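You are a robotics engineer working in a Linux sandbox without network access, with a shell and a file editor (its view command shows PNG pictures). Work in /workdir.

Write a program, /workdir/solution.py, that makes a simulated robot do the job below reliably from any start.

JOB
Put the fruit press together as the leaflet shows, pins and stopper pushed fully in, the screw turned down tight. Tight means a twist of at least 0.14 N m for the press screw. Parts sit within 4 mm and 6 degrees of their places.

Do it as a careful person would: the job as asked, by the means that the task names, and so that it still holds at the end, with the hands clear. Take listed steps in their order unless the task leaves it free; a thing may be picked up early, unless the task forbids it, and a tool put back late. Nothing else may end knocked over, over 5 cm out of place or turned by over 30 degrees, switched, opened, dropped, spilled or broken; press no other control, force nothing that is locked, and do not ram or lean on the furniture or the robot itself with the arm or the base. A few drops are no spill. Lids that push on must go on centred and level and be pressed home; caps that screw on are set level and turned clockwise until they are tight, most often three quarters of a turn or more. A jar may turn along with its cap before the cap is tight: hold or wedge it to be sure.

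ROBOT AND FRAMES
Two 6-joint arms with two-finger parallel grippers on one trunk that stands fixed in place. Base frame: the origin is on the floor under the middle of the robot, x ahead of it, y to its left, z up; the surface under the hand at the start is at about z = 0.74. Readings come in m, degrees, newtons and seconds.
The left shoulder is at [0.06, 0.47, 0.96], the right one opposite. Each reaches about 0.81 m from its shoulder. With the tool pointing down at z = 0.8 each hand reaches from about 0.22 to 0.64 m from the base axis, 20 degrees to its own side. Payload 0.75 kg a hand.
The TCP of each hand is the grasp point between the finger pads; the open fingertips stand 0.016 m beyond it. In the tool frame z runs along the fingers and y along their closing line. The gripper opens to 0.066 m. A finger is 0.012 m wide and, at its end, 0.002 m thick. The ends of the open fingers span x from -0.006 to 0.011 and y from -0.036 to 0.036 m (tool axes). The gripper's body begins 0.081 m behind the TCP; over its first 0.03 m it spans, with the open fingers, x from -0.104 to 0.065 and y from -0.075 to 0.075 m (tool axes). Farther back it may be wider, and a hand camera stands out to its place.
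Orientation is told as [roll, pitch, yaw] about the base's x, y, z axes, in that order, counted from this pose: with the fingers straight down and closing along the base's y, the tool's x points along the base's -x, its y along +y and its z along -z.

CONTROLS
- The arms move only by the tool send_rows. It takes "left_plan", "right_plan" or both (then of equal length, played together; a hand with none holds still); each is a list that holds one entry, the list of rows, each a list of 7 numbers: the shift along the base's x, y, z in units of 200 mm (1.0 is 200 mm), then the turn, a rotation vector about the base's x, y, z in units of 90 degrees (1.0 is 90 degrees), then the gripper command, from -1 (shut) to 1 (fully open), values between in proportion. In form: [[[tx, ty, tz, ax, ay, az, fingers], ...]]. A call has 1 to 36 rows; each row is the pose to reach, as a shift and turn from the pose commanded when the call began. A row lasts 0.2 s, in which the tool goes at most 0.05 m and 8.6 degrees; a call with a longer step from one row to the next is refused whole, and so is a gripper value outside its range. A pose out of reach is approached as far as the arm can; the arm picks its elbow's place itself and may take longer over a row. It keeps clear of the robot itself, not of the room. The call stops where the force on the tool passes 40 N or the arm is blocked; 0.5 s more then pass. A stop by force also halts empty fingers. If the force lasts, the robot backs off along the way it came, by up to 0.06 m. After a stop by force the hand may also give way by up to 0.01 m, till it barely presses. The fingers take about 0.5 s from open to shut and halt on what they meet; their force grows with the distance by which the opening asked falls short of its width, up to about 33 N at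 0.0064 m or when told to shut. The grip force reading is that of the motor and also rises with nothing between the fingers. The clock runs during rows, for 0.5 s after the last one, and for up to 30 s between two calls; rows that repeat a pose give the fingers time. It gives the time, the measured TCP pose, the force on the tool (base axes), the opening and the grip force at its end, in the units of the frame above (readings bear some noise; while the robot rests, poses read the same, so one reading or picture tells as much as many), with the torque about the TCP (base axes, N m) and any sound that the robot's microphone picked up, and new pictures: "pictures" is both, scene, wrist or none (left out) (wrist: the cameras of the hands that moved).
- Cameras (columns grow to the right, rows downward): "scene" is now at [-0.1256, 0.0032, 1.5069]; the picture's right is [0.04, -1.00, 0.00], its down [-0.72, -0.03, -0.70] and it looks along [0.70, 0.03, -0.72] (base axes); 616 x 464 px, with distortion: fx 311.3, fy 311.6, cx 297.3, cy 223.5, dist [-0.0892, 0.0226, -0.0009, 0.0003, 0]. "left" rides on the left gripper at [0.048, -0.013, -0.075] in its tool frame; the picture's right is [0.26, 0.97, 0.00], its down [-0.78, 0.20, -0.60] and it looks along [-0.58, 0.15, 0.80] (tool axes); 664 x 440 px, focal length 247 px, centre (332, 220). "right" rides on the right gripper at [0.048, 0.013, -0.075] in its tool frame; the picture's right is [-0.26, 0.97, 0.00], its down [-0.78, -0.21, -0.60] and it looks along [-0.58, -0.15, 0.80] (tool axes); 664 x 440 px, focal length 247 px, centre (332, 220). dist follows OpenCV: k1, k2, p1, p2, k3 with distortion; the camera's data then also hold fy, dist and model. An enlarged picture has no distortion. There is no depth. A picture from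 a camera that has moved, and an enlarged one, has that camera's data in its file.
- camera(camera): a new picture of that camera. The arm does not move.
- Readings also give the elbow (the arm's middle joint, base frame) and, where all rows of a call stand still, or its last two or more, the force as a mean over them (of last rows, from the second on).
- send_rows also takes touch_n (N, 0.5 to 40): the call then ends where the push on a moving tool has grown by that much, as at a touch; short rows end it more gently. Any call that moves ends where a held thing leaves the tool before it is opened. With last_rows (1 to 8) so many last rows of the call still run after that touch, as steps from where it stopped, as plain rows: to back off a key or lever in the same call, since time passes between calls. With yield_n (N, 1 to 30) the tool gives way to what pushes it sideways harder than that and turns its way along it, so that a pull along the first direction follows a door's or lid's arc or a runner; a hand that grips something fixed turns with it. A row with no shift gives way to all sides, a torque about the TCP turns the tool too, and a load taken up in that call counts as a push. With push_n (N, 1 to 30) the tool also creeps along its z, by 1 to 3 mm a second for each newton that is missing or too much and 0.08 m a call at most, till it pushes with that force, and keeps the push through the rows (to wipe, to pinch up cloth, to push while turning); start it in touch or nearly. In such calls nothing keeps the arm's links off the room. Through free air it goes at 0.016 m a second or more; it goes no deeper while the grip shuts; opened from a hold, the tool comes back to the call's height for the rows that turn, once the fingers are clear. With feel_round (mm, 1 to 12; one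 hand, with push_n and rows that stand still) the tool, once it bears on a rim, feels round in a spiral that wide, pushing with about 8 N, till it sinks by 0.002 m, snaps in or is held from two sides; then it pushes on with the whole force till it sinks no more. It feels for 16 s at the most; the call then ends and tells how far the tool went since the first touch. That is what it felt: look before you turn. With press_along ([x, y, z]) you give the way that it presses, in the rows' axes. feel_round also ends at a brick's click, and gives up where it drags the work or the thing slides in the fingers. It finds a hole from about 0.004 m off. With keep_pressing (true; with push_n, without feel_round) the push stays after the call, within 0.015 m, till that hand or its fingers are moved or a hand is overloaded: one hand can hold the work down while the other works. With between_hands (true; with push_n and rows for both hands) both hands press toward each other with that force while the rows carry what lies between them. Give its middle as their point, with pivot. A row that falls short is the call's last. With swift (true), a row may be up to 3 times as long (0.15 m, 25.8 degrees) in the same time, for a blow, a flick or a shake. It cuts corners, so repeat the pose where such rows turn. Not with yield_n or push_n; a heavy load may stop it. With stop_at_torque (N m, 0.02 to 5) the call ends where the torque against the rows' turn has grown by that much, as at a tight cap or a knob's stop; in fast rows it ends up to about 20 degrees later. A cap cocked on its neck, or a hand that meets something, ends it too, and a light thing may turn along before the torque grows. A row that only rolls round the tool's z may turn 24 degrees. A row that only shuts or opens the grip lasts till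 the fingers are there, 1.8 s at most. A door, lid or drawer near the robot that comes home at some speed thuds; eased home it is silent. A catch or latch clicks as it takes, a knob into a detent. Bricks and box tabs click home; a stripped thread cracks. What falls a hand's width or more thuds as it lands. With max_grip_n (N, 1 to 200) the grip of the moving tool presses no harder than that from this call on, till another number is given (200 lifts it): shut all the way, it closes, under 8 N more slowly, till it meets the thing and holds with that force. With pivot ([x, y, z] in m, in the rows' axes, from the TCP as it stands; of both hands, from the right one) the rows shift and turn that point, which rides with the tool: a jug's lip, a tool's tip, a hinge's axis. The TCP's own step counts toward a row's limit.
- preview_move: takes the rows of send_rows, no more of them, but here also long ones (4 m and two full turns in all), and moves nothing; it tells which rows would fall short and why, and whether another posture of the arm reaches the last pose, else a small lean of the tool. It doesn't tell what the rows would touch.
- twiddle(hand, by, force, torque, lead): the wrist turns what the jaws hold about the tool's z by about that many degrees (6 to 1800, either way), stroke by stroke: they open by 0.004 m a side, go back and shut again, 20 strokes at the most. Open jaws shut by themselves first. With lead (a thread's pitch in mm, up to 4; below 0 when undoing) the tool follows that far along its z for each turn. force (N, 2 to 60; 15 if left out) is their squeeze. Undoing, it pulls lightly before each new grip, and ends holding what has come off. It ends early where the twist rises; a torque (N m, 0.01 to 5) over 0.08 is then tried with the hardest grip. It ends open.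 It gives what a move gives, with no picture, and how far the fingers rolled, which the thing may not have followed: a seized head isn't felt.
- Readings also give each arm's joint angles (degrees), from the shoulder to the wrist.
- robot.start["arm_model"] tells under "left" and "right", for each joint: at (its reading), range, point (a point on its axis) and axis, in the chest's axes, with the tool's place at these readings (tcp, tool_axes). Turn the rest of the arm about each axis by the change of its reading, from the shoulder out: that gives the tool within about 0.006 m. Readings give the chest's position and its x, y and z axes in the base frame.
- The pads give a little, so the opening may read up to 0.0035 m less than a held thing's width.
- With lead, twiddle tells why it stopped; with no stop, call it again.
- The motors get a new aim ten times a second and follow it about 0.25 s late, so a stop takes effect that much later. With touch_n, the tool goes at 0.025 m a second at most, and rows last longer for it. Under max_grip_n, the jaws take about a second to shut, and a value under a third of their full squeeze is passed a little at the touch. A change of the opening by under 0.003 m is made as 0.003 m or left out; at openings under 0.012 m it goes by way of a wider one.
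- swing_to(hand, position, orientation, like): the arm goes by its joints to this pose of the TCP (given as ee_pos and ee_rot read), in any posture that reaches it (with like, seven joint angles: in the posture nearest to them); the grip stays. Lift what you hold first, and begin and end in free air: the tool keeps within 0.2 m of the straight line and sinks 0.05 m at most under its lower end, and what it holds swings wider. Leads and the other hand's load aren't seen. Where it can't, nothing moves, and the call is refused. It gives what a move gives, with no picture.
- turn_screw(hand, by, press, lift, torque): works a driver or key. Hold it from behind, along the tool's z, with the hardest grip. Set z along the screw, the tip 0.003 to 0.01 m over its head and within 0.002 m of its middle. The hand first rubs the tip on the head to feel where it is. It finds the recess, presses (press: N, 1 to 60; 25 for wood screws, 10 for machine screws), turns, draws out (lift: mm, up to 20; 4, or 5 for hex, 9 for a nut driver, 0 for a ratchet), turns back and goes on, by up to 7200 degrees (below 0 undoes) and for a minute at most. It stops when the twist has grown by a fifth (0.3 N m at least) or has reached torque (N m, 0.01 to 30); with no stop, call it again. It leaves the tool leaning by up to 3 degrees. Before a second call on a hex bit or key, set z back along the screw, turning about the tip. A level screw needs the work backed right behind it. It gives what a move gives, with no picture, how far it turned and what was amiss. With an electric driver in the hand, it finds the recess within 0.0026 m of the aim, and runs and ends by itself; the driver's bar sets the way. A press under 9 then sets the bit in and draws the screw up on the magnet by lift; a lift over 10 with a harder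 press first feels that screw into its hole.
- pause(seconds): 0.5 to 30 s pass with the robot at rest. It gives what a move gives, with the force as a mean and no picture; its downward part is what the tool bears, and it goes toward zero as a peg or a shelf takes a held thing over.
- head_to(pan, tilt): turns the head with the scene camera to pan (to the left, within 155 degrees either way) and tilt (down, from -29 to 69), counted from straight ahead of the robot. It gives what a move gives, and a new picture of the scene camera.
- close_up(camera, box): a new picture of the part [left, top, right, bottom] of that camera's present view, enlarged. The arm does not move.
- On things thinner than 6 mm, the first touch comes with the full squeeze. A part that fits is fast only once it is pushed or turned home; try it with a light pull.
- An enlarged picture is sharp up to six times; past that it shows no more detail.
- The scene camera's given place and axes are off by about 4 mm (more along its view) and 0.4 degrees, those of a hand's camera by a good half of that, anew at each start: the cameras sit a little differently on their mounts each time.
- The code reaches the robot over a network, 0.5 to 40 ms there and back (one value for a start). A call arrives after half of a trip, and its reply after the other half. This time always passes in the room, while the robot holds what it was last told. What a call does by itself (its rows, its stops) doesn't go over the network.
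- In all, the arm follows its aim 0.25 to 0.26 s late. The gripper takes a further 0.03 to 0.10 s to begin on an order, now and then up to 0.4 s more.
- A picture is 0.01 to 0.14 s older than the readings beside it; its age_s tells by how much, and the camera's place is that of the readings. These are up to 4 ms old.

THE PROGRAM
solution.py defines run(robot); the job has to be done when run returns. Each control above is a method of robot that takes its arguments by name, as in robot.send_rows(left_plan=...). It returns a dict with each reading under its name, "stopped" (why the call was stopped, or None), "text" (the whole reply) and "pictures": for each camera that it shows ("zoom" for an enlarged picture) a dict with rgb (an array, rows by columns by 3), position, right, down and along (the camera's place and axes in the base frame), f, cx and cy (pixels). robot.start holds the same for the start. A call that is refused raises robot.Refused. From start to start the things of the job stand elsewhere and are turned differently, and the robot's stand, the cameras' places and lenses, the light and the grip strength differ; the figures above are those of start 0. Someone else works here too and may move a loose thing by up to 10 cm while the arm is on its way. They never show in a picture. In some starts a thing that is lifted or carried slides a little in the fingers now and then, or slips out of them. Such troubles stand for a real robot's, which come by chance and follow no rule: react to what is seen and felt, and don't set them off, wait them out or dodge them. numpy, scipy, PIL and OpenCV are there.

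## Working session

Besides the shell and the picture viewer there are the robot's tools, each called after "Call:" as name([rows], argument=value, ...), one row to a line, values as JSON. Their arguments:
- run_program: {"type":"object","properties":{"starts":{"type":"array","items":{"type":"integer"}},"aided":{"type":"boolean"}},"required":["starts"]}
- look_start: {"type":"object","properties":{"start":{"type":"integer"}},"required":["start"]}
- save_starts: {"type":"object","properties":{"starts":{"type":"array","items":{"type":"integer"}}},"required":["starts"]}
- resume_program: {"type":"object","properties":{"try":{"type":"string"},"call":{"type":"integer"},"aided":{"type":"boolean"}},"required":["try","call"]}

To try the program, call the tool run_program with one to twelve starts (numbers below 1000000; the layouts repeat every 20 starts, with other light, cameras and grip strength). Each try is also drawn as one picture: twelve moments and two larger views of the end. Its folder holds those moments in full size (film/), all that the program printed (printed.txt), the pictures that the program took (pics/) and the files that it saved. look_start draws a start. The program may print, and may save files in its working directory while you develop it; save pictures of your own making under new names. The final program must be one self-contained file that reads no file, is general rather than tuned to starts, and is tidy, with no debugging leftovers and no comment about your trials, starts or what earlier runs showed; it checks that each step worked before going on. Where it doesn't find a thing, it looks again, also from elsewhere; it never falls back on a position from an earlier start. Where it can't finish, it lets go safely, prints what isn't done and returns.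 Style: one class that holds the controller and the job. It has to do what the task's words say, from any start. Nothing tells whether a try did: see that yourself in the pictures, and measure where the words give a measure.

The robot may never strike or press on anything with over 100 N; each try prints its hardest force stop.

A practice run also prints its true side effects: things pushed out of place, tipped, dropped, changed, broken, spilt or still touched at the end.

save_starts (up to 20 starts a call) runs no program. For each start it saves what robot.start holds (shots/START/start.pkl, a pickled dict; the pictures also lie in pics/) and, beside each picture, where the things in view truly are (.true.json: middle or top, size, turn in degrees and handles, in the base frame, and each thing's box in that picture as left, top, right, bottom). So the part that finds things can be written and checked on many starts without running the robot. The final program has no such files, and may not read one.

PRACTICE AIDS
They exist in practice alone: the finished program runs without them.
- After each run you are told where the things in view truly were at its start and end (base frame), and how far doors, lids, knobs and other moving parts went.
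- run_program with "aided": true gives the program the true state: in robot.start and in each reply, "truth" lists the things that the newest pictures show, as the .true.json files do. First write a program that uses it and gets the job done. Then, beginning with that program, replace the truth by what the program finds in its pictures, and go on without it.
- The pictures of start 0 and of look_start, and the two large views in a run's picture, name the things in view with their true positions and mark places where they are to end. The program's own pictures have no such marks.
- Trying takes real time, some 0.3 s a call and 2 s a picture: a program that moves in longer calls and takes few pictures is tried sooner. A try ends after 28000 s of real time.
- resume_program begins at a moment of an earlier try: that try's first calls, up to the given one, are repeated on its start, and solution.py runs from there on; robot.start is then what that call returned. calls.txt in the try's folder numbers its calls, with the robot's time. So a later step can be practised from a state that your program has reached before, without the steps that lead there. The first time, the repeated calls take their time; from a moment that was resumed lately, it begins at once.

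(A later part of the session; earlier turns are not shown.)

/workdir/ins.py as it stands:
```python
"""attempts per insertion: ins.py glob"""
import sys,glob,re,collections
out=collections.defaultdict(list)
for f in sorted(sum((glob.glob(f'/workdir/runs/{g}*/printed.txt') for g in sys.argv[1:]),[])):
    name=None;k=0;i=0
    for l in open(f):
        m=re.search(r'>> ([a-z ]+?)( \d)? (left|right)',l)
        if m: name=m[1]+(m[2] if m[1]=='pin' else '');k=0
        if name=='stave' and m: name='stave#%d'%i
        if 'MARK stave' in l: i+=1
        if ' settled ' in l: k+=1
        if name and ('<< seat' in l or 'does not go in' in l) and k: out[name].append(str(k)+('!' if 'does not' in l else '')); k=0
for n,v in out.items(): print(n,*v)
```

```bash
cd /workdir && grep -v '^$' runs/040_start44/printed.txt | sed -n '1,400p' | cut -c1-170 | awk '/>> yoke/{f=1} f' | head -120; python ins.py 040
```

```text
173 >> yoke right 0.009 [  0.    0.  211.6] [-0.42  0.91 -0.  ] 0.0
177   sight yoke all 0.82 part 0.94/220 hand [-0.5  0.   1.8  0.1  0.2  0.2] part [ 0.1 -0.3 -0.1 -0.   0.   0. ] w 52.1
181 slid 0 [ 1.3  0.1 12.7  0.1 -0.4  0.1]
182 slid 0 [ 0.7 -0.1 26.5  0.  -0.1  0.1]
183 slid 0 [ 1.  -0.3 49.8 -0.1 -0.3  0. ]
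184 slid 0 [ 0.7 -0.1 57.5 -0.1 -0.2  0.1]
186   sight yoke all 0.85 part 0.91/155 hand [ 0.7 -0.6 -0.6 -0.1 -0.1  0.1] part [ 1.9 -1.4 -0.5 -0.1 -0.2  0.1] w 25.9
186 leave 0.003 0.05
189   sight yoke all 0.86 part 0.72/213 hand [ 0.1  0.5  1.2 -0.  -0.3  0.1] part [ 2.   0.5  1.3  0.  -0.5  0.2] w 25.9
192   sight yoke all 0.82 part 0.72/213 hand [-0.3  0.1  0.4  0.  -0.  -0. ] part [-0.8  0.2  0.4  0.   0.1 -0.1] w 25.9
195 settled False [0.3 0.5 3.5 0.1 0.1 0.2]
196 pressed [-0.4 -0.8 -8.7 -0.1  0.3 -0.1]
197 slid 0 [ -0.5  -0.8 -20.2  -0.2   0.3   0.1]
198 slid 0 [ -0.1   0.1 -42.   -0.1   0.1   0.1]
199 slid 0 [  0.5   0.9 -49.4   0.2  -0.1  -0.3]
201   sight yoke all 0.82 part 0.76/200 hand [ 0.4  0.2 -0.  -0.2  0.3 -0.1] part [-0.7 -0.2 -0.  -0.1  0.3  0.1] w 25.9
201 in 50.0 [ -0.2   0.7 -49.4   0.1   0.2  -0.2]
205 << seat yoke share 0.85 short -0.0 aside 0.5 lean 0.0
== MARK yoke 205 t 331.1
210 glance leaflet 0.00/0
210 >> yoke right 0.0 [  0.    0.  211.6] [-0.42  0.91 -0.  ] 0.0
214   sight yoke all 0.91 part 0.85/265 hand [ 0.8  0.9  0.4 -0.2  0.2  0. ] part [ 0.1  0.   0.1  0.  -0.  -0. ] w 52.9
218 slid 1 [-0.8 -0.7  0.2 -0.3  0.3  0.1]
219 slid 2 [ 0.2 -0.6  2.  -0.2 -0.1  0. ]
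220 slid 0 [ 2.2  0.7  7.4  0.1 -0.5 -0.4]
221 slid 1 [-1.6 -2.4  3.5 -0.6  0.6 -0.3]
222 slid 2 [-0.2 -1.5  3.2 -0.1  0.1 -0.2]
223 slid 0 [ 2.9  0.5 10.8  0.1 -0.7 -0.3]
224 slid 1 [-1.2 -2.6  6.9 -0.8  0.5 -0.3]
225 slid 2 [ 0.1 -1.7  5.8 -0.2 -0.1 -0.3]
226 slid 0 [ 1.4  0.  11.3 -0.1 -0.4 -0.2]
227 slid 1 [ 0.1 -2.   9.8 -0.5  0.4 -0.1]
228 slid 2 [ 0.5 -0.3 10.6 -0.   0.1 -0. ]
229 slid 3 [ 0.6 -1.6 10.5 -0.1 -0.  -0.2]
230 slid 0 [ 2.1 -0.3 15.7  0.  -0.5 -0.3]
231 slid 1 [-1.5 -2.2 14.3 -0.6  0.7 -0.4]
232 slid 2 [ 0.7 -0.3 15.4 -0.2 -0.1 -0. ]
233 slid 3 [ 1.8 -1.2 17.3 -0.1 -0.4 -0.3]
234 slid 0 [ 1.4 -1.  20.2 -0.1 -0.2 -0.3]
235 slid 1 [-1.3 -1.6 20.9 -0.8  0.7 -0. ]
236 slid 2 [ 0.4 -0.3 20.   0.1  0.2 -0.2]
237 slid 0 [ 1.4 -0.6 23.4 -0.1 -0.3 -0.3]
238 slid 1 [-1.  -1.9 24.4 -0.8  0.8 -0.1]
239 slid 2 [ 0.7 -0.1 25.  -0.3 -0.1 -0.1]
240 slid 3 [ 1.2 -1.1 26.  -0.3 -0.2 -0.2]
241 slid 0 [ 2.5  0.2 30.2 -0.  -0.4 -0.2]
242 slid 1 [-0.4 -1.7 31.2 -0.8  0.8 -0.2]
243 slid 2 [ 0.3 -1.  29.3 -0.3  0.2 -0.1]
244 slid 0 [ 1.7 -0.6 32.3 -0.2 -0.3 -0.3]
245 slid 1 [-0.4 -1.7 34.9 -0.7  0.7 -0.3]
246 slid 2 [ 0.4 -0.2 33.8 -0.2  0.2 -0.1]
247 slid 0 [ 2.3  0.3 36.3  0.1 -0.4 -0.2]
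248 slid 1 [-1.3 -2.3 35.9 -0.8  0.9 -0.1]
249 slid 2 [-0.2 -0.3 36.1 -0.2  0.  -0.1]
250 slid 0 [ 1.3  0.8 39.8 -0.  -0.2 -0. ]
251 slid 1 [-2.  -2.4 39.7 -0.9  1.  -0.2]
252 slid 2 [-0.2 -0.4 39.5 -0.1  0.2 -0.2]
253 slid 0 [ 1.3 -0.  42.4  0.1  0.  -0.1]
254 slid 1 [ 0.  -1.6 47.  -0.7  0.6 -0. ]
255 slid 2 [-0.2 -0.3 45.2 -0.2  0.2 -0.1]
256 slid 0 [ 1.6  2.  50.5  0.2 -0.3 -0.2]
257 slid 1 [-0.7 -2.  49.1 -0.8  0.7 -0.1]
258 slid 2 [ 0.5 -0.6 48.4 -0.2  0.1 -0.1]
259 slid 0 [ 1.1  2.2 51.1  0.5 -0.1  0.1]
260 slid 1 [ 0.2  1.3 56.4 -0.2  0.3  0.2]
261 slid 2 [-0.   0.5 54.1 -0.3  0.3  0.1]
262 slid 3 [ 1.6 -1.2 55.1 -0.3 -0.2 -0.3]
263 slid 4 [ 1.3 -0.9 55.   0.  -0.1 -0.2]
264 slid 0 [ 0.8  1.3 59.9  0.1 -0.2 -0. ]
265 slid 1 [-1.4  1.9 58.6  0.1  0.3  0.4]
266 slid 2 [-0.8  0.3 58.6 -0.1  0.3 -0. ]
267 slid 0 [-0.1  0.7 61.4  0.1  0.1 -0.1]
268 slid 1 [ 1.2 -0.5 60.8 -0.   0.   0.1]
269 slid 2 [ 0.6 -0.5 62.6 -0.   0.  -0.2]
270 slid 0 [ 1.5  1.5 67.   0.4 -0.2 -0.2]
272   sight yoke all 0.81 part 0.71/212 hand [ 0.3  0.   0.1  0.1 -0.1 -0.1] part [ 0.7 -0.1  0.1  0.1 -0.4  0. ] w 25.9
272 leave 0.0 0.042
# 273 STOP stopped in row 5 (right hand): the force on the tool passed its limit at 40 N (the readings are from after the stop); the commanded pose is now the measured on
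Traceback (most recent call last):
  File "/workdir/press.py", line 1113, in travel
    self.follow(hand, path)
    ~~~~~~~~~~~^^^^^^^^^^^^
  File "/workdir/harness.py", line 44, in follow
    arm=s.arms[hand]; q0=arm.joints; tr=arm.trim.copy(); r=PressBuilder.follow(s,hand,path,*a,**k)
                                                           ~~~~~~~~~~~~~~~~~~~^^^^^^^^^^^^^^^^^^^^
  File "/workdir/press.py", line 1100, in follow
    raise RuntimeError(f'the {hand} arm was stopped on its way')
RuntimeError: the right arm was stopped on its way
== MARK fail 273 t 505.4
yoke 1 1 1
```

View /workdir/runs/040_start44/film.png

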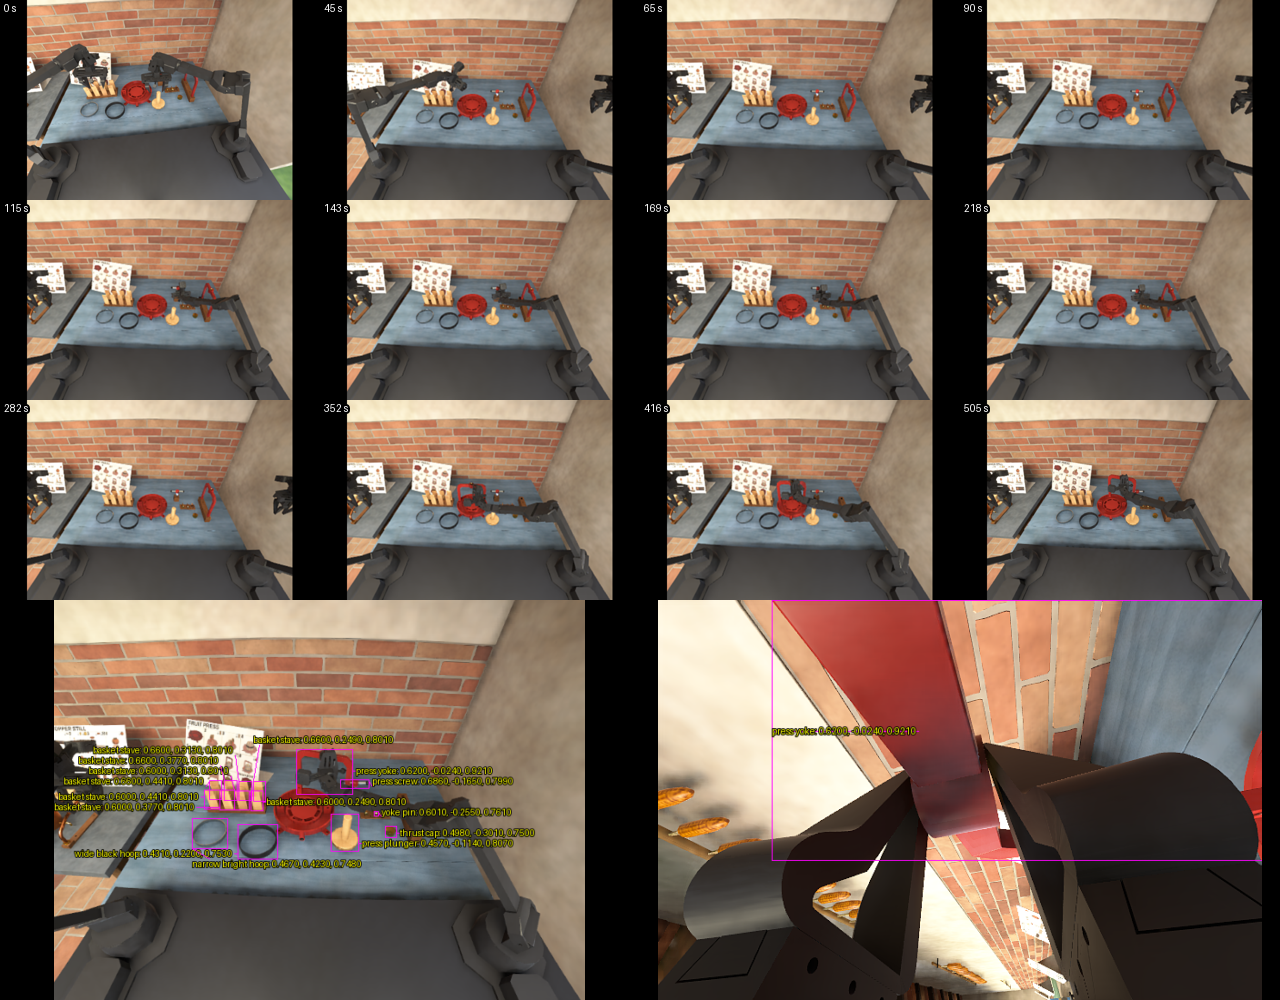

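```bash
cd /workdir && cat lg.py mv.py; python lg.py 040_start44 260 273 right j | cut -c1-200; python mv.py 040_start44 186 273 | cut -c1-220 | awk 'NR<12 || NR>55'
```

```text
"""print call texts compactly: lg.py RUN from to"""
import sys,pickle,re
run,a,b=sys.argv[1],int(sys.argv[2]),int(sys.argv[3])
for n,k,t in pickle.load(open(f'/workdir/runs/{run}/log.pkl','rb')):
    if a<=n<=b and k not in('camera','close_up'):
        h=sys.argv[4] if len(sys.argv)>4 else 'right'
        g=lambda key:(re.search(h+'_'+key+r': (.*)',t) or [0,''])[1]
        print(n,g('ee_pos'),g('ee_rot'),'F',g('ft_force'),'w',g('gripper_width'),g('finger_force'),g('joint angles') if len(sys.argv)>5 else '')
import sys,pickle,numpy as np
np.set_printoptions(precision=2,suppress=True,linewidth=200,sign=' ')
run,a,b=sys.argv[1],int(sys.argv[2]),int(sys.argv[3])
for m in pickle.load(open(f'/workdir/runs/{run}/moves.pkl','rb')):
    if a<=m['n']<=b: print(m['n'],m['hand'][0],len(m['path']),'F' if m['free'] else '-','plan',(m['path'][-1]-m['q0']).round(1),'err',(m['q']-m['path'][-1]),'trim %.2f'%m['trim'][1],'Fz %.0f'%m['force'][2])
260 [0.6019, 0.038, 1.0305] [-89.2, 0.2, 112.4] F [6.5, 8.3, -6.3] w 0.0259 32.7 [50.4, 50.5, 0.0, 53.3, -112.8, 30.7, 26.2]
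261 [0.6017, 0.0372, 1.0283] [-89.2, 0.2, 112.3] F [7.5, 7.0, -6.7] w 0.0259 33.0 [50.4, 50.4, 0.0, 53.8, -113.4, 31.0, 26.9]
262 [0.6016, 0.0355, 1.0293] [-89.6, 0.4, 111.9] F [8.5, 10.0, -6.6] w 0.0259 34.0 [50.4, 50.3, 0.0, 54.2, -114.0, 31.6, 27.4]
263 [0.6015, 0.0347, 1.0293] [-89.7, 0.1, 112.0] F [10.5, 11.2, -6.2] w 0.0259 32.9 [50.4, 50.1, 0.0, 54.6, -114.6, 31.6, 28.3]
264 [0.6007, 0.0368, 1.0341] [-89.8, 0.1, 112.2] F [7.1, 7.0, -6.1] w 0.0259 33.0 [50.5, 50.0, 0.0, 54.1, -114.0, 31.2, 27.4]
265 [0.6005, 0.0375, 1.0328] [-89.3, -0.1, 112.6] F [9.5, 12.2, -5.5] w 0.0259 33.2 [50.4, 49.9, 0.0, 54.0, -113.3, 30.7, 27.0]
266 [0.601, 0.0366, 1.0327] [-89.2, 0.1, 112.2] F [-2.1, -2.5, -5.8] w 0.0259 33.2 [50.4, 49.9, 0.0, 54.0, -112.6, 30.9, 26.2]
267 [0.6008, 0.0362, 1.0355] [-89.5, 0.0, 112.1] F [7.8, 11.4, -6.3] w 0.0259 33.2 [50.5, 49.7, 0.0, 54.0, -112.9, 31.1, 26.5]
268 [0.602, 0.0354, 1.035] [-89.5, 0.1, 112.3] F [6.4, 7.0, -6.2] w 0.0259 32.8 [50.3, 49.7, 0.0, 54.1, -113.2, 30.8, 26.6]
269 [0.6013, 0.0354, 1.0367] [-89.5, 0.1, 112.0] F [1.3, 2.3, -5.7] w 0.0259 32.3 [50.4, 49.7, 0.0, 53.9, -112.7, 31.1, 26.1]
270 [0.6013, 0.0358, 1.041] [-89.9, -0.2, 112.0] F [7.1, 8.4, -4.7] w 0.0259 33.3 [50.4, 49.5, 0.0, 53.6, -112.6, 31.1, 26.1]
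273 [0.6335, -0.0397, 1.0179] [-89.0, 0.8, 96.7] F [-11.0, -10.6, -2.5] w 0.0259 32.9 [47.3, 49.5, 0.0, 57.6, -107.5, 43.1, 23.5]
187 r 15 F plan [ 19.3   9.2 -25.2 -24.6 -67.5  -3.7] err [ 0.19  0.37 -0.    0.01 -0.    0.03] trim -0.01 Fz -6
190 r 3 F plan [-0.3  0.8  1.8 -4.   1.   5. ] err [-0.14  0.09  0.22 -0.39 -0.12  0.4 ] trim 0.03 Fz -4
193 r 1 F plan [ 0.   0.   0.  -0.6  0.   0.6] err [ 0.01 -0.03 -0.05  0.44 -0.06 -0.32] trim 0.04 Fz -5
194 r 1 F plan [ 0.   0.   0.   0.   0.2  0. ] err [-0.01  0.06 -0.1  -0.12  0.22  0.08] trim 0.04 Fz -6
195 r 1 F plan [ 0.   0.   0.   0.  -0.3  0. ] err [-0.01 -0.02 -0.01 -0.22 -0.14  0.09] trim 0.04 Fz -5
196 r 3 - plan [ 0.1  0.6  0.4 -1.2  0.7  1.4] err [-0.05  0.36 -0.03  0.17  0.06  0.05] trim 0.04 Fz -7
197 r 3 - plan [ 0.1  0.7  0.7 -2.7  0.8  2.9] err [-0.04  0.18 -0.09  0.25 -0.22 -0.3 ] trim 0.04 Fz -6
198 r 6 - plan [ 0.   1.7  0.8 -3.9  1.6  4.6] err [ 0.02  0.19 -0.1  -0.06 -0.03 -0.02] trim 0.04 Fz -6
199 r 3 - plan [-0.   0.7  0.3 -1.4  0.7  1.7] err [ 0.1   0.16 -0.32  0.41  0.33 -0.29] trim 0.04 Fz -4
203 r 7 - plan [ 2.  -7.7 15.2 -5.9  6.   8.3] err [ 0.01 -0.36 -0.05  0.17 -0.13 -0.04] trim 0.04 Fz -2
207 r 38 F plan [-80.6 -75.6  34.6 130.3  63.8 -75.2] err [-0.01  0.01  0.06 -0.07 -0.19 -0.13] trim 0.04 Fz -2
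259 r 15 - plan [ 0.  -0.5  0.3 -0.1 -0.1  0.2] err [-0.05  0.36 -0.28 -0.66  0.06  0.98] trim 0.01 Fz -6
260 r 4 - plan [ 0.  -1.2 -0.6  3.4 -0.8 -4.1] err [-0.    1.11 -0.66 -0.27 -0.11  0.3 ] trim 0.01 Fz -6
261 r 2 - plan [ 0.  -0.8  1.  -0.8  0.4  0.9] err [-0.    0.78 -0.52  0.17 -0.11 -0.16] trim 0.01 Fz -7
262 r 15 - plan [ 0.  -0.6  0.7 -0.7  0.2  0.7] err [ 0.02  0.47 -0.29  0.02  0.39 -0.26] trim 0.01 Fz -7
263 r 15 - plan [-0.  -0.5  0.2  0.2 -0.5  0. ] err [-0.05  0.35  0.18 -0.8   0.45  0.9 ] trim 0.01 Fz -6
264 r 15 - plan [ 0.  -0.3 -0.2  0.8 -0.4 -0.9] err [ 0.07  0.19 -0.37 -0.09  0.11 -0.03] trim 0.01 Fz -6
265 r 2 - plan [-0.1 -0.6 -0.1  1.4 -0.5 -1.5] err [ 0.02  0.54  0.04 -0.79 -0.17  1.11] trim 0.01 Fz -6
266 r 2 - plan [-0.  -0.4  0.1  0.3  0.3 -0.5] err [ 0.04  0.4  -0.23  0.42 -0.03 -0.31] trim 0.01 Fz -6
267 r 15 - plan [-0.  -0.4  0.2 -0.4  0.   0.3] err [ 0.06  0.21 -0.18  0.16  0.16 -0.05] trim 0.01 Fz -6
268 r 1 - plan [-0.1 -0.4 -0.   0.4 -0.3 -0.6] err [-0.14  0.36  0.05 -0.71 -0.03  0.76] trim 0.01 Fz -6
269 r 2 - plan [ 0.1 -0.4 -0.   0.7  0.  -0.7] err [-0.    0.27 -0.08 -0.1   0.27  0.15] trim 0.01 Fz -6
270 r 15 - plan [ 0.  -0.3  0.1  0.1 -0.3 -0.2] err [ 0.02  0.15 -0.4  -0.07  0.29  0.2 ] trim 0.01 Fz -5
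```

```bash
cd /workdir && cat src/a_geometry.py
```

```text
"""Put the fruit press together with two soft arms.

Every thing is known by its shape. Its place, and the true place of each hand, is found by fitting
the edges of these shapes to the pictures. Poses are 4 x 4 matrices in the base frame, in metres.
"""
from collections import Counter
from contextlib import suppress
from itertools import chain, product
from types import SimpleNamespace as Record

import cv2
import numpy as np
from scipy.optimize import linear_sum_assignment
from scipy.spatial.transform import Rotation

MM = 0.001
TABLE = 0.74
UP = np.array([0.0, 0.0, 1.0])
STILL = np.zeros(3)
CELL = 0.003
BANDS = [np.array([0.52, y, TABLE]) for y in (-0.34, 0.03, 0.4)]


# ---------------------------------------------------------------- poses

def turn(axis, degrees):
    """The rotation matrix about the axis 'x', 'y' or 'z'."""
    c, s = np.cos(np.radians(degrees)), np.sin(np.radians(degrees))
    return np.array({'x': [[1, 0, 0], [0, c, -s], [0, s, c]],
                     'y': [[c, 0, s], [0, 1, 0], [-s, 0, c]],
                     'z': [[c, -s, 0], [s, c, 0], [0, 0, 1]]}[axis])


def pose_of(position, axes):
    pose = np.eye(4)
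    pose[:3, :3], pose[:3, 3] = axes, position
    return pose


def at(x=0, y=0, z=0, yaw=0, pitch=0, roll=0):
    """A pose given in millimetres and degrees."""
    return pose_of(np.array([x, y, z]) * MM, turn('z', yaw) @ turn('y', pitch) @ turn('x', roll))


def inverse(pose):
    return pose_of(-pose[:3, 3] @ pose[:3, :3], pose[:3, :3].T)


def carry(pose, points):
    """Points of a body in the frame in which its pose (or each of a stack of poses) is given."""
    return points @ np.swapaxes(pose[..., :3, :3], -1, -2) + pose[..., None, :3, 3]


def shifted(pose, shift):
    return pose_of(pose[:3, 3] + shift, pose[:3, :3])


def twisted(pose, twist):
    """The pose shifted by twist[:3] and turned about its own origin by twist[3:], in base axes."""
    return pose_of(pose[:3, 3] + twist[:3], Rotation.from_rotvec(twist[3:]).as_matrix() @ pose[:3, :3])


def twist_between(start, end):
    rotation = Rotation.from_matrix(end[:3, :3] @ start[:3, :3].T).as_rotvec()
    return np.r_[end[:3, 3] - start[:3, 3], rotation]


def gap(start, end):
    """How far two poses are apart, in millimetres and degrees."""
    twist = twist_between(start, end)
    return np.linalg.norm(twist[:3]) / MM, np.degrees(np.linalg.norm(twist[3:]))


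def spread(shift, angle, axes=np.eye(3)):
    """The twists by which a pose is uncertain, as columns; given in millimetres and degrees."""
    sizes = np.r_[np.broadcast_to(shift, 3) * MM, np.radians(np.broadcast_to(angle, 3))]
    return (np.kron(np.eye(2), axes) * sizes)[:, sizes > 0]


def unit(vector):
    return np.asarray(vector) / np.linalg.norm(vector)


def bearing(vector):
    return np.degrees(np.arctan2(vector[1], vector[0]))


def wrapped(degrees, period=360):
    return (degrees + period / 2) % period - period / 2


# ---------------------------------------------------------------- arms

SIDE = {'left': 1, 'right': -1}
OTHER = {'left': 'right', 'right': 'left'}
SHOULDER = {hand: np.array([0.06, 0.47 * side, 0.96]) for hand, side in SIDE.items()}
JOINT_SIGNS = {hand: np.array([-side, 1, 1, -side, 1, -side]) for hand, side in SIDE.items()}
UPPER_ARM, FOREARM, WRIST = np.array([0.0595, 0, 0.3]), 0.3, 0.1997
FINGERS_DOWN = np.diag([-1.0, 1.0, -1.0])
STIFFNESS = np.array([160, 170, 300, 42, 70, 14])
JOINT_RANGE = np.array([(-170, -100, 16, -171, 4, -172), (170, 67, 170, 171, 122, 172)])
OPEN = 0.066


def tool_axes(heading, tilt, roll=0):
    """The tool, tilted from straight down toward a heading; at a roll of zero its camera is underneath."""
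    return turn('z', heading) @ turn('y', -tilt) @ FINGERS_DOWN @ turn('z', roll)


def links(hand, joints):
    """The frames of the six links and of the tool, for joint angles in degrees."""
    upper = turn('z', joints[0]) @ turn('y', joints[1])
    fore = upper @ turn('y', joints[2] - 90)
    rolled = fore @ turn('x', joints[3])
    bent = rolled @ turn('y', joints[4])
    tool = bent @ turn('x', joints[5]) @ turn('y', 90)
    elbow = SHOULDER[hand] + upper @ UPPER_ARM
    wrist = elbow + FOREARM * fore[:, 0]
    return Record(tool=pose_of(wrist + WRIST * tool[:, 2], tool), upper=pose_of(SHOULDER[hand], upper),
                  fore=pose_of(elbow, fore), pivots=np.array([SHOULDER[hand]] * 2 + [elbow] + [wrist] * 3),
                  axes=np.array([UP, upper[:, 1], upper[:, 1], fore[:, 0], rolled[:, 1], tool[:, 2]]))


def jacobian(arm, point=None):
    """The twist of the tool, or of a point that rides on it, for a turn of one degree in each joint."""
    point = arm.tool[:3, 3] if point is None else point
    return np.radians(np.c_[np.cross(arm.axes, point - arm.pivots), arm.axes].T)


def solve_arm(hand, pose):
    """The joint angles for a pose of the tool, the wrist always bent the same way; None if it is out of reach."""
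    wrist = pose[:3, 3] - WRIST * pose[:3, 2] - SHOULDER[hand]
    upper, span = np.linalg.norm(UPPER_ARM), np.linalg.norm(wrist)
    if not 0.2 < span < upper + FOREARM - 0.001:
        return None
    crook = np.degrees(np.arctan2(UPPER_ARM[0], UPPER_ARM[2]))
    rise = np.arcsin(wrist[2] / span) + np.arccos((span ** 2 + upper ** 2 - FOREARM ** 2) / (2 * upper * span))
    bend = np.arccos((span ** 2 - upper ** 2 - FOREARM ** 2) / (2 * upper * FOREARM))
    waist, shoulder, elbow = bearing(wrist), 90 - crook - np.degrees(rise), np.degrees(bend) + crook
    rest = (turn('z', waist) @ turn('y', shoulder + elbow - 90)).T @ pose[:3, :3] @ turn('y', -90)
    roll, pitch, spin = np.degrees([np.arctan2(rest[1, 0], -rest[2, 0]), np.arccos(np.clip(rest[0, 0], -1, 1)),
                                    np.arctan2(rest[0, 1], rest[0, 2])])
    joints = np.array([waist, shoulder, elbow, roll, pitch, spin])
    return joints if (np.clip(joints, *JOINT_RANGE) == joints).all() else None


def joint_give(arm, force, point):
    """By how many degrees each joint gives way to a force at a point."""
    return np.degrees(np.cross(arm.axes, point - arm.pivots) @ force / STIFFNESS)


def joint_play(arm, weight=0.0):
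    """By how many degrees each joint sags under the arm and its load, and by how many friction holds it back."""
    tool = arm.tool[:3, :3] * 0.1
    levers = np.array([arm.pivots[2] - arm.pivots[1], arm.pivots[3] - arm.pivots[2], tool[:, 2], tool[:, 0]])
    softness = np.array([[0, 0, 0, 0], [3.57, 2.41, 1.9, -0.6], [0, 1.1, 1.2, -0.4],
                         [0, 0, 4.3, -1.2], [0, 0, 1.9, -1.3], [0, 0, 0, -1.3]])
    sag = (arm.axes * (softness @ np.cross(levers, -UP))).sum(axis=1) + joint_give(arm, -weight * UP, arm.tool[:3, 3])
    return sag, np.array([0.16, 0.53 + 0.5 * abs(sag[1]), 0.43, 0.18, 0.24, 0.16])


# ---------------------------------------------------------------- shapes, in millimetres

def lines(corners, closed=False):
    """Straight edges from corner to corner."""
    corners = np.array(corners, float) * MM
    features = []
    for a, b in zip(corners, np.roll(corners, -1, axis=0)[:None if closed else -1]):
        count = int(np.clip(np.linalg.norm(b - a) / 0.005, 3, 16))
        share = 0.05 + 0.9 * (np.arange(count)[:, None] + 0.5) / count
        features.append(('edge', np.eye(4), (a + share * (b - a), np.tile((b - a) / count, (count, 1)))))
    return features


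def ring(radius, z, half_angle=180):
    """A round edge about the z axis, or the part of it that lies about the x axis."""
    count = int(np.clip(radius * half_angle / 130, 16 if half_angle == 180 else 7, 80))
    step = np.radians(2 * half_angle / count)
    angle = (np.arange(count) + 0.5 - count / 2) * step
    radial = radius * MM * np.c_[np.cos(angle), np.sin(angle), 0 * angle]
    return [('edge', np.eye(4), (radial + z * MM * UP, step * np.cross(UP, radial)))]


def frame(half_x, half_y, z):
    return lines([(-half_x, -half_y, z), (half_x, -half_y, z), (half_x, half_y, z), (-half_x, half_y, z)], True)


def barrel(radius, low, high):
    """The outline of a round body about the z axis."""
    return [('barrel', np.eye(4), np.array([radius, low, high]) * MM)]


def tube(radius, low, high, bore=-1000):
    """Round matter about the z axis."""
    return [('solid', at(z=(low + high) / 2), np.r_[np.array([radius, radius, (high - low) / 2, bore]) * MM, 1])]


def block(x, y, z):
    """Matter that fills three ranges."""
    ranges = np.array([x, y, z], float)
    return [('solid', at(*ranges.mean(axis=1)), np.r_[np.ptp(ranges, axis=1) / 2 * MM, -1, 0])]


def box(half_x, half_y, low, high):
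    posts = [lines([(x, y, low), (x, y, high)])[0] for x in (-half_x, half_x) for y in (-half_y, half_y)]
    return block((-half_x, half_x), (-half_y, half_y), (low, high)) + frame(half_x, half_y, high) + posts


def rod(radius, low, high):
    return tube(radius, low, high) + barrel(radius, low, high)


def placed(pose, features):
    return [(kind, pose @ own, data) for kind, own, data in features]


def shape(colour, features):
    """Gather features into arrays: edges, outlines, solids, points on the solids and points within them."""
    edges = [(carry(pose, data[0]), data[1] @ pose[:3, :3].T) for kind, pose, data in features if kind == 'edge']
    solids = [(pose, data) for kind, pose, data in features if kind == 'solid']
    skin, core = [], []
    for pose, (x, y, z, bore, is_round) in solids:
        ticks = [np.linspace(-half, half, int(half / 0.007) + 2) for half in (x, y, z)]
        if is_round:
            angle = np.linspace(0, 2 * np.pi, int(x / 0.002) + 6, endpoint=False)
            skin.append(carry(pose, np.array([(x * np.cos(a), x * np.sin(a), h) for a in angle for h in ticks[2]])))
        else:
            grid = np.stack(np.meshgrid(*ticks), axis=-1).reshape(-1, 3)
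            skin.append(carry(pose, grid[(abs(abs(grid) - (x, y, z)) < 1e-9).sum(axis=1) >= 2]))
        reach = (x + bore) / 2 / x if bore > 0 else 0.6
        star = np.array([(1, 0, 0.6), (-1, 0, 0.6), (0, 1, -0.6), (0, -1, -0.6)]) * (reach * x, reach * y, z)
        core.append(carry(pose, star))
    return Record(colour=colour, barrels=[(pose, data) for kind, pose, data in features if kind == 'barrel'],
                  points=np.concatenate([edge[0] for edge in edges] + [np.zeros((0, 3))]),
                  steps=np.concatenate([edge[1] for edge in edges] + [np.zeros((0, 3))]),
                  frames=np.array([pose for pose, _ in solids]), sizes=np.array([size for _, size in solids]),
                  skin=np.concatenate(skin), core=np.concatenate(core))


PLATFORM, SLOT_FLOOR, SOCKET_TOP, SOCKET_FLOOR = 36.1, 24.1, 74, 24
STAVE_RADIUS, STAVE_SHOULDER, STAVE_TOP = 60.8, 87.8, 115
CAP_TOP, BAR_HEIGHT, FINGERTIP = 179, 98, np.array([3.6, 0, 15.3])
LEAD, CRANK, TIGHTENING_FORCE = 0.008, 0.04, 10
SPOUT = at(-152.9, 0, 32.2, pitch=90)
PIN_HOLES = [at(-12.5, y, 60.4, pitch=90) for y in (-98, 98)]
POCKETS = [at(x, y, 4) for x in (-30, 30) for y in (96, 32, -32, -96)]
HOLDERS = {f'stave {k}': ('rack', pocket) for k, pocket in enumerate(POCKETS)}
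HOLDERS |= {'yoke': ('stand', at(z=4)), 'screw': ('block', at(z=4))}
HOLDERS |= {name: ('cradle', at(-20.6, y, 21, pitch=90)) for name, y in (('pin 0', 42), ('pin 1', 0), ('stopper', -42))}
STEPS = ('wide hoop', 'narrow hoop', 'plunger', 'cap', 'yoke', 'pin 0', 'pin 1', 'screw')
PARTS = (*(f'stave {k}' for k in range(8)), *STEPS, 'stopper')
ATTEMPTS = 12


def base_shape():
    parts = tube(126.7, 0, 44.1, 120.6) + ring(126.7, 44.1) + ring(120.6, 44.1) + tube(121, 0, 22)
    parts += tube(76.9, 22, PLATFORM, 68.5) + tube(53.2, 22, PLATFORM) + ring(76.9, PLATFORM)
    slot = lines([(x, y, PLATFORM) for x, y in ((65.4, -20.15), (53.25, -20.15), (53.25, 20.15), (65.4, 20.15))])
    for k in range(8):
        parts += placed(at(yaw=22.5 + 45 * k), slot + ring(68.5, PLATFORM, 15))
    for y, hole in zip((-98, 98), PIN_HOLES):
        parts += placed(at(y=y), box(12.5, 14.9, 30, SOCKET_TOP) + frame(7.7, 10.8, SOCKET_TOP))
        parts += placed(hole, ring(4.6, 0))
    parts += placed(SPOUT, rod(10.4, 0, 24) + ring(10.4, 0) + ring(7.6, 0))
    foot = lines([(130, -11.6, 5.2), (146.1, -11.6, 5.2), (146.1, 11.6, 5.2), (130, 11.6, 5.2)])
    for k in range(4):
        parts += placed(at(yaw=45 + 90 * k), foot + block((126, 146), (-11.6, 11.6), (0, 5.2)))
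    return shape('red', parts)


def stave_shape():
    """A stave stands on its origin; x is the way that its round face looks."""
    parts = []
    for radius, low, high in ((67.6, 0, STAVE_SHOULDER), (62.5, STAVE_SHOULDER, STAVE_TOP)):
        side = np.sqrt(radius ** 2 - 19.4 ** 2)
        outline = [(side, -19.4), (54, -19.4), (54, 19.4), (side, 19.4)]
        parts += block((54, side), (-19.4, 19.4), (low, high)) + block((side, radius - 0.7), (-10, 10), (low, high))
        for x, y in outline:
            parts += lines([(x, y, low), (x, y, high)])
        parts += ring(radius, high, 16)
        if low == 0:
            parts += lines([(x, y, 0) for x, y in outline]) + ring(radius, 0, 16)
        else:
            parts += lines([(x, y, high) for x, y in outline])
    return shape('warm', placed(at(-STAVE_RADIUS), parts))


def hoop_shape(colour, outer, inner, height):
    rims = ring(outer, height) + ring(inner, height) + ring(outer, 0) + ring(inner, 0)
    return shape(colour, tube(outer, 0, height, inner) + barrel(outer, 0, height) + rims)


def yoke_shape():
    """The yoke stands on its origin, its legs on the x axis."""
    half = placed(at(98), box(9.7, 6.95, 0, 182)[:1] + frame(9.7, 6.95, 0))
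    half += block((18, 80), (-6.95, 6.95), (200.6, 222.2))
    half += placed(at(87.5, 0, 201.4, pitch=45), block((-17, 17), (-6.95, 6.95), (-11, 11)))
    for y in (-6.95, 6.95):
        half += lines([(107.7, y, 0), (107.7, y, 202.1), (82.2, y, 222.2), (19, y, 222.2)])
        half += lines([(88.3, y, 0), (88.3, y, 180.7), (72.2, y, 200.6), (19, y, 200.6)])
    nut = rod(18, 198.7, 224.6) + ring(18, 198.7) + ring(18, 224.6) + ring(10, 224.6)
    return shape('red', half + placed(at(yaw=180), half) + nut)


def screw_shape():
    """The screw stands on its tip, its bar along the y axis."""
    hub = rod(15, 86, 107) + ring(15, 86) + ring(15, 107) + ring(12, 110)
    arm = placed(at(z=98, roll=90), rod(5.9, 15, 50) + tube(8.3, 50, 63) + barrel(8.6, 54.5, 57.5))
    return shape('any', hub + rod(7.6, 0, 86) + arm + placed(at(yaw=180), arm))


def pin_shape(shank):
    """A pin or the stopper: its origin is the end of its head, z the way that it is pushed."""
    head = rod(9, 2, 23) + ring(7, 0) + ring(9, 2) + ring(9, 23)
    return shape('warm', head + rod(shank, 23, 47))


def cradle_shape():
    """Each pin has a saddle for its head and a notched post for its shank."""
    parts = box(27.2, 64.6, 0, 5.2)
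    for y, notch in ((42, 4.5), (0, 4.5), (-42, 6.5)):
        parts += block((-20.5, 2), (y - 7, y + 7), (5, 12)) + block((7.5, 14.5), (y - notch, y + notch), (5, 21.5 - notch))
        for side in (1, -1):
            parts += block((7.5, 14.5), sorted((y + side * notch, y + side * (notch + 4))), (5, 21))
    return shape('warm', parts)


def finger_shape(side):
    """A finger in the tool frame of a shut gripper."""
    def edge(*corners):
        return lines([(x, side * y, z) for x, y, z in corners])

    parts = edge((8, -0.1, 15.2), (-0.9, -0.1, 15.3), (-24.1, 6.3, -49.3))
    parts += edge((8.9, 2.8, 14.7), (16.1, 17.5, -20.5))
    for x, y, z in (((-3, 9), (0, 4), (8, 15.5)), ((-7, 11), (1, 8), (-3, 8)), ((-12, 14), (2, 14), (-17, -3)),
                    ((-18, 18), (3, 22), (-34, -17)), ((-25, 28), (5, 38), (-81, -34))):
        parts += block(x, sorted(side * value for value in y), z)
    form = shape('any', parts)
    blade = [(x, side * y, 15.5 - back) for back in (0, 3, 6, 10, 14, 19, 25, 32, 40, 48, 56)
             for x in np.linspace(-1.5 - 0.36 * back, 9 + 0.2 * back, 3 + back // 18)
             for y in np.linspace(0.05 * back, 2.8 + 0.42 * back, 2 + back // 24)]
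    form.skin = np.r_[np.array(blade) * MM, form.skin[form.skin[:, 2] < -0.04]]
    return form


def hand_shape(side):
    parts = block((-28, 28), (-75, 75), (-108, -81)) + block((-28, 28), (-32, 32), (-215, -108))
    parts += block((-104, -58), (-23, 23), (-128, -81)) + block((-58, -28), (-20, 20), (-135, -105))
    parts += block((43, 66), sorted((-3 * side, -27 * side)), (-97, -73))
    return shape('any', parts)


SHAPES = {
    'base': base_shape(),
    'rack': shape('warm', box(47.8, 127.9, 0, 15.6)),
    'leaflet': shape('any', placed(at(130, pitch=30), block((0, 100), (-220, 330), (0, 300)))),
    'stand': shape('warm', box(121.7, 19.9, 0, 45.8)),
    'block': shape('warm', box(21.8, 21.8, 0, 46.1) + ring(8.5, 46.1)),
    'cradle': cradle_shape(),
    'stave': stave_shape(),
    'wide hoop': hoop_shape('any', 72.3, 69.6, 26),
    'narrow hoop': hoop_shape('any', 67.9, 64.9, 16),
    'plunger': shape('warm', rod(52.1, 1, 14.1) + ring(52.1, 14.1) + ring(50.1, 16.1) + ring(52.1, 1)
                     + rod(15, 14.1, 133) + ring(15, 133) + ring(13, 135)),
    'cap': shape('warm', rod(19.6, 0, 20) + ring(19.6, 20) + ring(19.6, 0) + ring(16.2, 0)),
    'yoke': yoke_shape(),
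    'screw': screw_shape(),
    'pin': pin_shape(3.85),
    'stopper': pin_shape(5.9),
    'upper arm': shape('any', block((-25, 70), (-30, 30), (0, 330))),
    'forearm': shape('any', block((-20, 320), (-32, 32), (-28, 28))),
}


def grasps(width, opening, place, headings, tilts, bother=0.0, reach=0, rolls=(0, 180)):
    """Poses of the tool on a part; the place lies so far beyond the tool's point, toward the fingertips."""
    return [Record(pose=pose_of(np.array(place) * MM, tool_axes(heading, tilt, roll)) @ at(-reach / 3, 0, -reach),
                   width=width * MM, opening=opening * MM, bother=bother + 0.3 * (roll == 180))
            for heading in headings for tilt in tilts for roll in rolls]


SLANTS = range(10, 71, 10)
GRASPS = {
    'stave': grasps(8.5, 26, (-2.5, 0, 108), (90, -90), SLANTS) + grasps(8.5, 26, (-2.5, 0, 112), (90, -90), SLANTS, 0.5)
    + grasps(38.8, 52, (-4, 0, 104), (0,), range(40, 81, 10), 0.2)
    + grasps(38.8, 52, (-4, 0, 107), (0,), range(40, 81, 10), 0.5, 5)
    + grasps(38.8, 52, (-2.5, 0, 108.5), (0,), range(40, 71, 10), 1, 12)
    + grasps(38.8, 52, (-2.5, 0, 109), (0,), range(40, 71, 10), 1.5, 15),
    'wide hoop': grasps(2.7, 26, (71, 0, 22), (90, -90), SLANTS[:4], reach=10),
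    'narrow hoop': grasps(3, 26, (66.4, 0, 12.5), (90, -90), SLANTS[:4], reach=10),
    'plunger': grasps(30, 56, (0, 0, 124), (0,), SLANTS),
    'cap': grasps(39.2, 60, (0, 0, 13), (0,), SLANTS, reach=7),
    'yoke': grasps(25.9, 52, (0, 0, 211.6), range(45, 136, 10), (90,), rolls=(90, -90)),
    'screw': grasps(30, 54, (0, 0, 97), (80, 90, 100), range(50, 91, 10))
    + grasps(15.2, 36, (0, 0, 64), range(-40, 41, 10), range(65, 91, 5), 0.5, 5),
    'pin': grasps(18, 38, (0, 0, 11), (0,), range(150, 59, -10), reach=7)
    + grasps(18, 38, (0, 0, 11), (0,), range(150, 59, -10), 0.5, 11),
}
GRASPS['stopper'] = GRASPS['pin']
RESCUES = {
    'stave': sum((grasps(38.8, 56, (x, 0, z), (heading,), range(40, 141, 10), 2 + (76 - z) / 20, reach)
                  for heading, x in ((0, -1.4), (180, -2.4)) for reach in (9, 12) for z in (76, 48, 20)), [])
    + grasps(13.6, 32, (0, 0, 72), (90, -90), range(40, 141, 10), 2, 0),
    'plunger': grasps(30, 54, (0, 0, 105), (0,), range(40, 141, 10), 2, 6),
    'cap': grasps(39.2, 60, (0, 0, 8), (0,), range(80, 171, 10), 2, 9),
    'screw': grasps(15.2, 36, (0, 0, 64), range(-60, 61, 15), range(70, 131, 10), 2, 9),
    'pin': grasps(18, 38, (0, 0, 11), (0,), (170, 50, 40), 2, 11) + grasps(18, 26, (0, 0, 11), (0,), range(50, 131, 20), 2, 11),
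}
RESCUES['stopper'] = RESCUES['pin']
TURNS = {kind: range(0, 360, 15) for kind in GRASPS} | {'stave': (0,), 'yoke': (0, 180), 'screw': (0, 180)}
WEIGHTS = {'stave': 0.3, 'wide hoop': 1.2, 'narrow hoop': 0.7, 'plunger': 1.0, 'yoke': 2.6, 'screw': 1.2}


LOOSENESS = {'pin': (1.2, (3, 3, 0)), 'stopper': (1.2, (3, 3, 0)),
             'stave': ((0.8, 0.6, 0.5), (0.8, 3, 1)), 'yoke': ((0.8, 0.8, 0.7), (1, 0.3, 0.3)),
             'screw': ((1, 1, 1.5), (1, 1, 8)), 'plunger': ((1.3, 1.3, 0.5), (0.4, 0.4, 0))}


def rested(kind, pose):
    """A part turned as in this pose, with its middle over the origin and its lowest point level with it."""
    skin = carry(pose, SHAPES[kind].skin)
    return shifted(pose, -np.r_[skin[:, :2].mean(axis=0), skin[:, 2].min()])


def stances(kind, pitches, spins=(0,)):
    """Poses of a part that is tipped by these angles toward every side."""
    return [rested(kind, at(yaw=yaw, pitch=pitch) @ at(yaw=spin)) for pitch, spin in product(pitches, spins)
            for yaw in (range(0, 360, 15) if pitch % 180 else (0,))]


def twins(kind, pose):
    """The poses in which a part fills nearly the same room, turned over about its middle."""
    skin = SHAPES[kind].skin
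    middle = pose_of((skin.min(axis=0) + skin.max(axis=0)) / 2, np.eye(3))
    flips = {'stave': ((0, 0), (0, 180), (180, 0), (180, 180)), 'cap': ((0, 0), (0, 180))}.get(kind, ((0, 0),))
    return [pose @ middle @ at(yaw=yaw, pitch=pitch) @ inverse(middle) for yaw, pitch in flips]


def postures(kind, pose):
    """The poses that a part may take without leaving what it stands in."""
    if kind == 'screw':
        return [pose @ at(yaw=yaw) for yaw in range(0, 180, 15)]
    return [pose @ at(pitch=lean) for lean in ((0, 8, -8) if kind == 'stave' else (0,))]


FACING = [at(yaw=yaw) for yaw in range(-40, 41, 10)]
STEADY = {'stave': stances('stave', (90,), (0, 180)), 'plunger': stances('plunger', (0, 107)),
          'cap': stances('cap', (0, 180, 90)), 'yoke': stances('yoke', (87,), (90, -90)),
          'screw': stances('screw', (94,), (0, 180)), 'pin': stances('pin', (90,)), 'stopper': stances('stopper', (90,)),
          'wide hoop': stances('wide hoop', (0,)), 'narrow hoop': stances('narrow hoop', (0,))}
PROPPED = {'stave': stances('stave', (10, 40, 70, 110, 140, 170), (0, 180)) + stances('stave', (65, 90, 115), (90, -90)),
           'plunger': stances('plunger', (20, 45, 70, 90, 125)), 'cap': stances('cap', (30, 60, 120, 150)),
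           'yoke': stances('yoke', (15, 40, 65, 110), (90, 60, 120)),
           'screw': stances('screw', (20, 45, 70, 94, 120), (0, 45, 90, 135)),
           'pin': stances('pin', (0, 45, 70, 110, 135)), 'stopper': stances('stopper', (0, 45, 70, 110, 135)),
           'wide hoop': stances('wide hoop', (15, 35, 60, 90)), 'narrow hoop': stances('narrow hoop', (15, 35, 60, 90))}


def seat(pose, depth, least, play, axis=-UP, lead=0, most=None, turns=None, snug=''):
    """A place for a part, and how it goes in along the axis, in millimetres.

    Depths count from the mouth, where the part begins to have so little play: that of the place, and the least and
    most for letting go. Before the mouth it may have to be led in over some way. The fingers may brush things of
    the snug kind.
    """
    most = min(depth, least + 12) if most is None else most
    return Record(pose=pose, axis=axis, depth=depth * MM, least=least * MM, most=most * MM, play=play * MM,
                  lead=lead * MM, turns=turns, snug=snug)


def kind_of(name):
    return name.rstrip(' 0123456789')


def distances(points, frames, sizes):
    """The distance of each point from each solid, below zero within it."""
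    local = abs(np.einsum('nmi,mij->nmj', points[:, None] - frames[:, :3, 3], frames[:, :3, :3], optimize=True))
    over = local - sizes[:, :3]
    radius, is_round = np.hypot(local[..., 0], local[..., 1]), sizes[:, 4] > 0
    over[..., 0] = np.where(is_round, np.maximum(radius - sizes[:, 0], sizes[:, 3] - radius), over[..., 0])
    over[..., 1] = np.where(is_round, -1, over[..., 1])
    return np.linalg.norm(np.maximum(over, 0), axis=2) + np.minimum(over.max(axis=2), 0)


def hidden(points, eye, frames, sizes):
    """Which points a solid hides from the eye."""
    rays = eye - points
    way = rays / np.linalg.norm(rays, axis=1)[:, None]
    centres = frames[:, :3, 3] - eye
    ray, solid = np.nonzero((centres ** 2).sum(axis=1) - (way @ centres.T) ** 2 < (sizes[:, :3] ** 2).sum(axis=1))
    start = np.einsum('ni,nij->nj', points[ray] - frames[solid, :3, 3], frames[solid, :3, :3])
    step = np.einsum('ni,nij->nj', rays[ray], frames[solid, :3, :3]) + 1e-12
    size = sizes[solid] - np.array([1, 1, 1, -1, 0]) * 0.3 * MM
    walls = np.array([(-size[:, :3] - start) / step, (size[:, :3] - start) / step])
    enter, leave = np.maximum(walls.min(axis=0).max(axis=1), 0), np.minimum(walls.max(axis=0).min(axis=1), 1)
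    pace = (step[:, :2] ** 2).sum(axis=1)
    nearest = -(start[:, :2] * step[:, :2]).sum(axis=1) / pace
    miss = ((start[:, :2] + nearest[:, None] * step[:, :2]) ** 2).sum(axis=1)
    outer, inner = (np.sqrt(np.maximum(np.maximum(radius, 0) ** 2 - miss, 0) / pace) for radius in size[:, [0, 3]].T)
    enter = np.where(size[:, 4] > 0, np.maximum(enter, nearest - outer), enter)
    leave = np.where(size[:, 4] > 0, np.minimum(leave, nearest + outer), leave)
    in_bore = (enter >= nearest - inner) & (leave <= nearest + inner)
    return np.isin(np.arange(len(points)), ray[(leave > enter) & ~in_bore])


# ---------------------------------------------------------------- pictures

def colour_masks(rgb):
    """Where a picture is red, and where it has the colour of wood or brass."""
    red, green, blue = np.log(cv2.blur(rgb, (3, 3)) + 6.0).transpose(2, 0, 1)
    return {'red': (red - green > 0.62) & (green - blue < 0.45), 'any': np.ones(red.shape, bool),
            'warm': (red - blue > 0.25) & (green - blue > 0.16) & (red - green < 0.3 + (green - blue))}


def edge_distances(rgb, gate):
    """For eight directions, the distance of each pixel from an edge of that direction within the gate."""
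    smooth = cv2.GaussianBlur(16 * np.sqrt(rgb.astype(np.float32)), (0, 0), 1.0)
    across, down = (cv2.Sobel(smooth, -1, *order) for order in ((1, 0), (0, 1)))
    best = (across ** 2 + down ** 2).argmax(axis=2)[..., None]
    across, down = (np.take_along_axis(slope, best, 2)[..., 0] for slope in (across, down))
    edges = cv2.Canny((4 * across).astype(np.int16), (4 * down).astype(np.int16), 45, 80, L2gradient=True)
    rows, columns = np.nonzero((edges > 0) & gate)
    direction = np.arctan2(down[rows, columns], across[rows, columns]) * 8 / np.pi
    maps = []
    for k in range(8):
        free = np.ones(edges.shape, np.uint8)
        chosen = abs(wrapped(direction - k, 8)) < 0.9
        free[rows[chosen], columns[chosen]] = 0
        maps.append(np.minimum(cv2.distanceTransform(free, cv2.DIST_L2, 3), 99))
    return np.array(maps)


def pixels(image, where):
    """The values of an image at the nearest pixels."""
    column, row = (np.clip(where[..., k] + 0.5, 0, image.shape[1 - k] - 1).astype(int) for k in (0, 1))
    return image[row, column]


def nearest_edges(image, gate, where, normals, radius):
    """How far along each normal the likeliest edge lies, and how strong it is."""
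    offsets = np.arange(-radius - 1, radius + 1.01, 0.5)
    scan = where[:, None] + offsets[:, None] * normals[:, None]
    profile = 0
    for aside in (-1.5, 0, 1.5):
        line = (scan + aside * normals[:, None, ::-1] * (1, -1)).astype(np.float32)
        profile = profile + cv2.remap(image, line[..., 0], line[..., 1], cv2.INTER_LINEAR) / 3
    slope = np.linalg.norm(profile[:, 2:] - profile[:, :-2], axis=2)
    before, middle, after = slope[:, :-2], slope[:, 1:-1], slope[:, 2:]
    peaks = (middle >= before) & (middle > after) & (middle > 2.5) & pixels(gate, scan[:, 2:-2])
    merit = peaks * np.sqrt(np.minimum(middle, 30)) * np.exp(-1.4 * (offsets[2:-2] / radius) ** 2)
    best = np.arange(len(where)), merit.argmax(axis=1)
    fine = 0.25 * (before - after)[best] / np.minimum((before - 2 * middle + after)[best], -1e-6)
    return offsets[2:-2][best[1]] + np.clip(fine, -0.3, 0.3), middle[best] * peaks[best]
```

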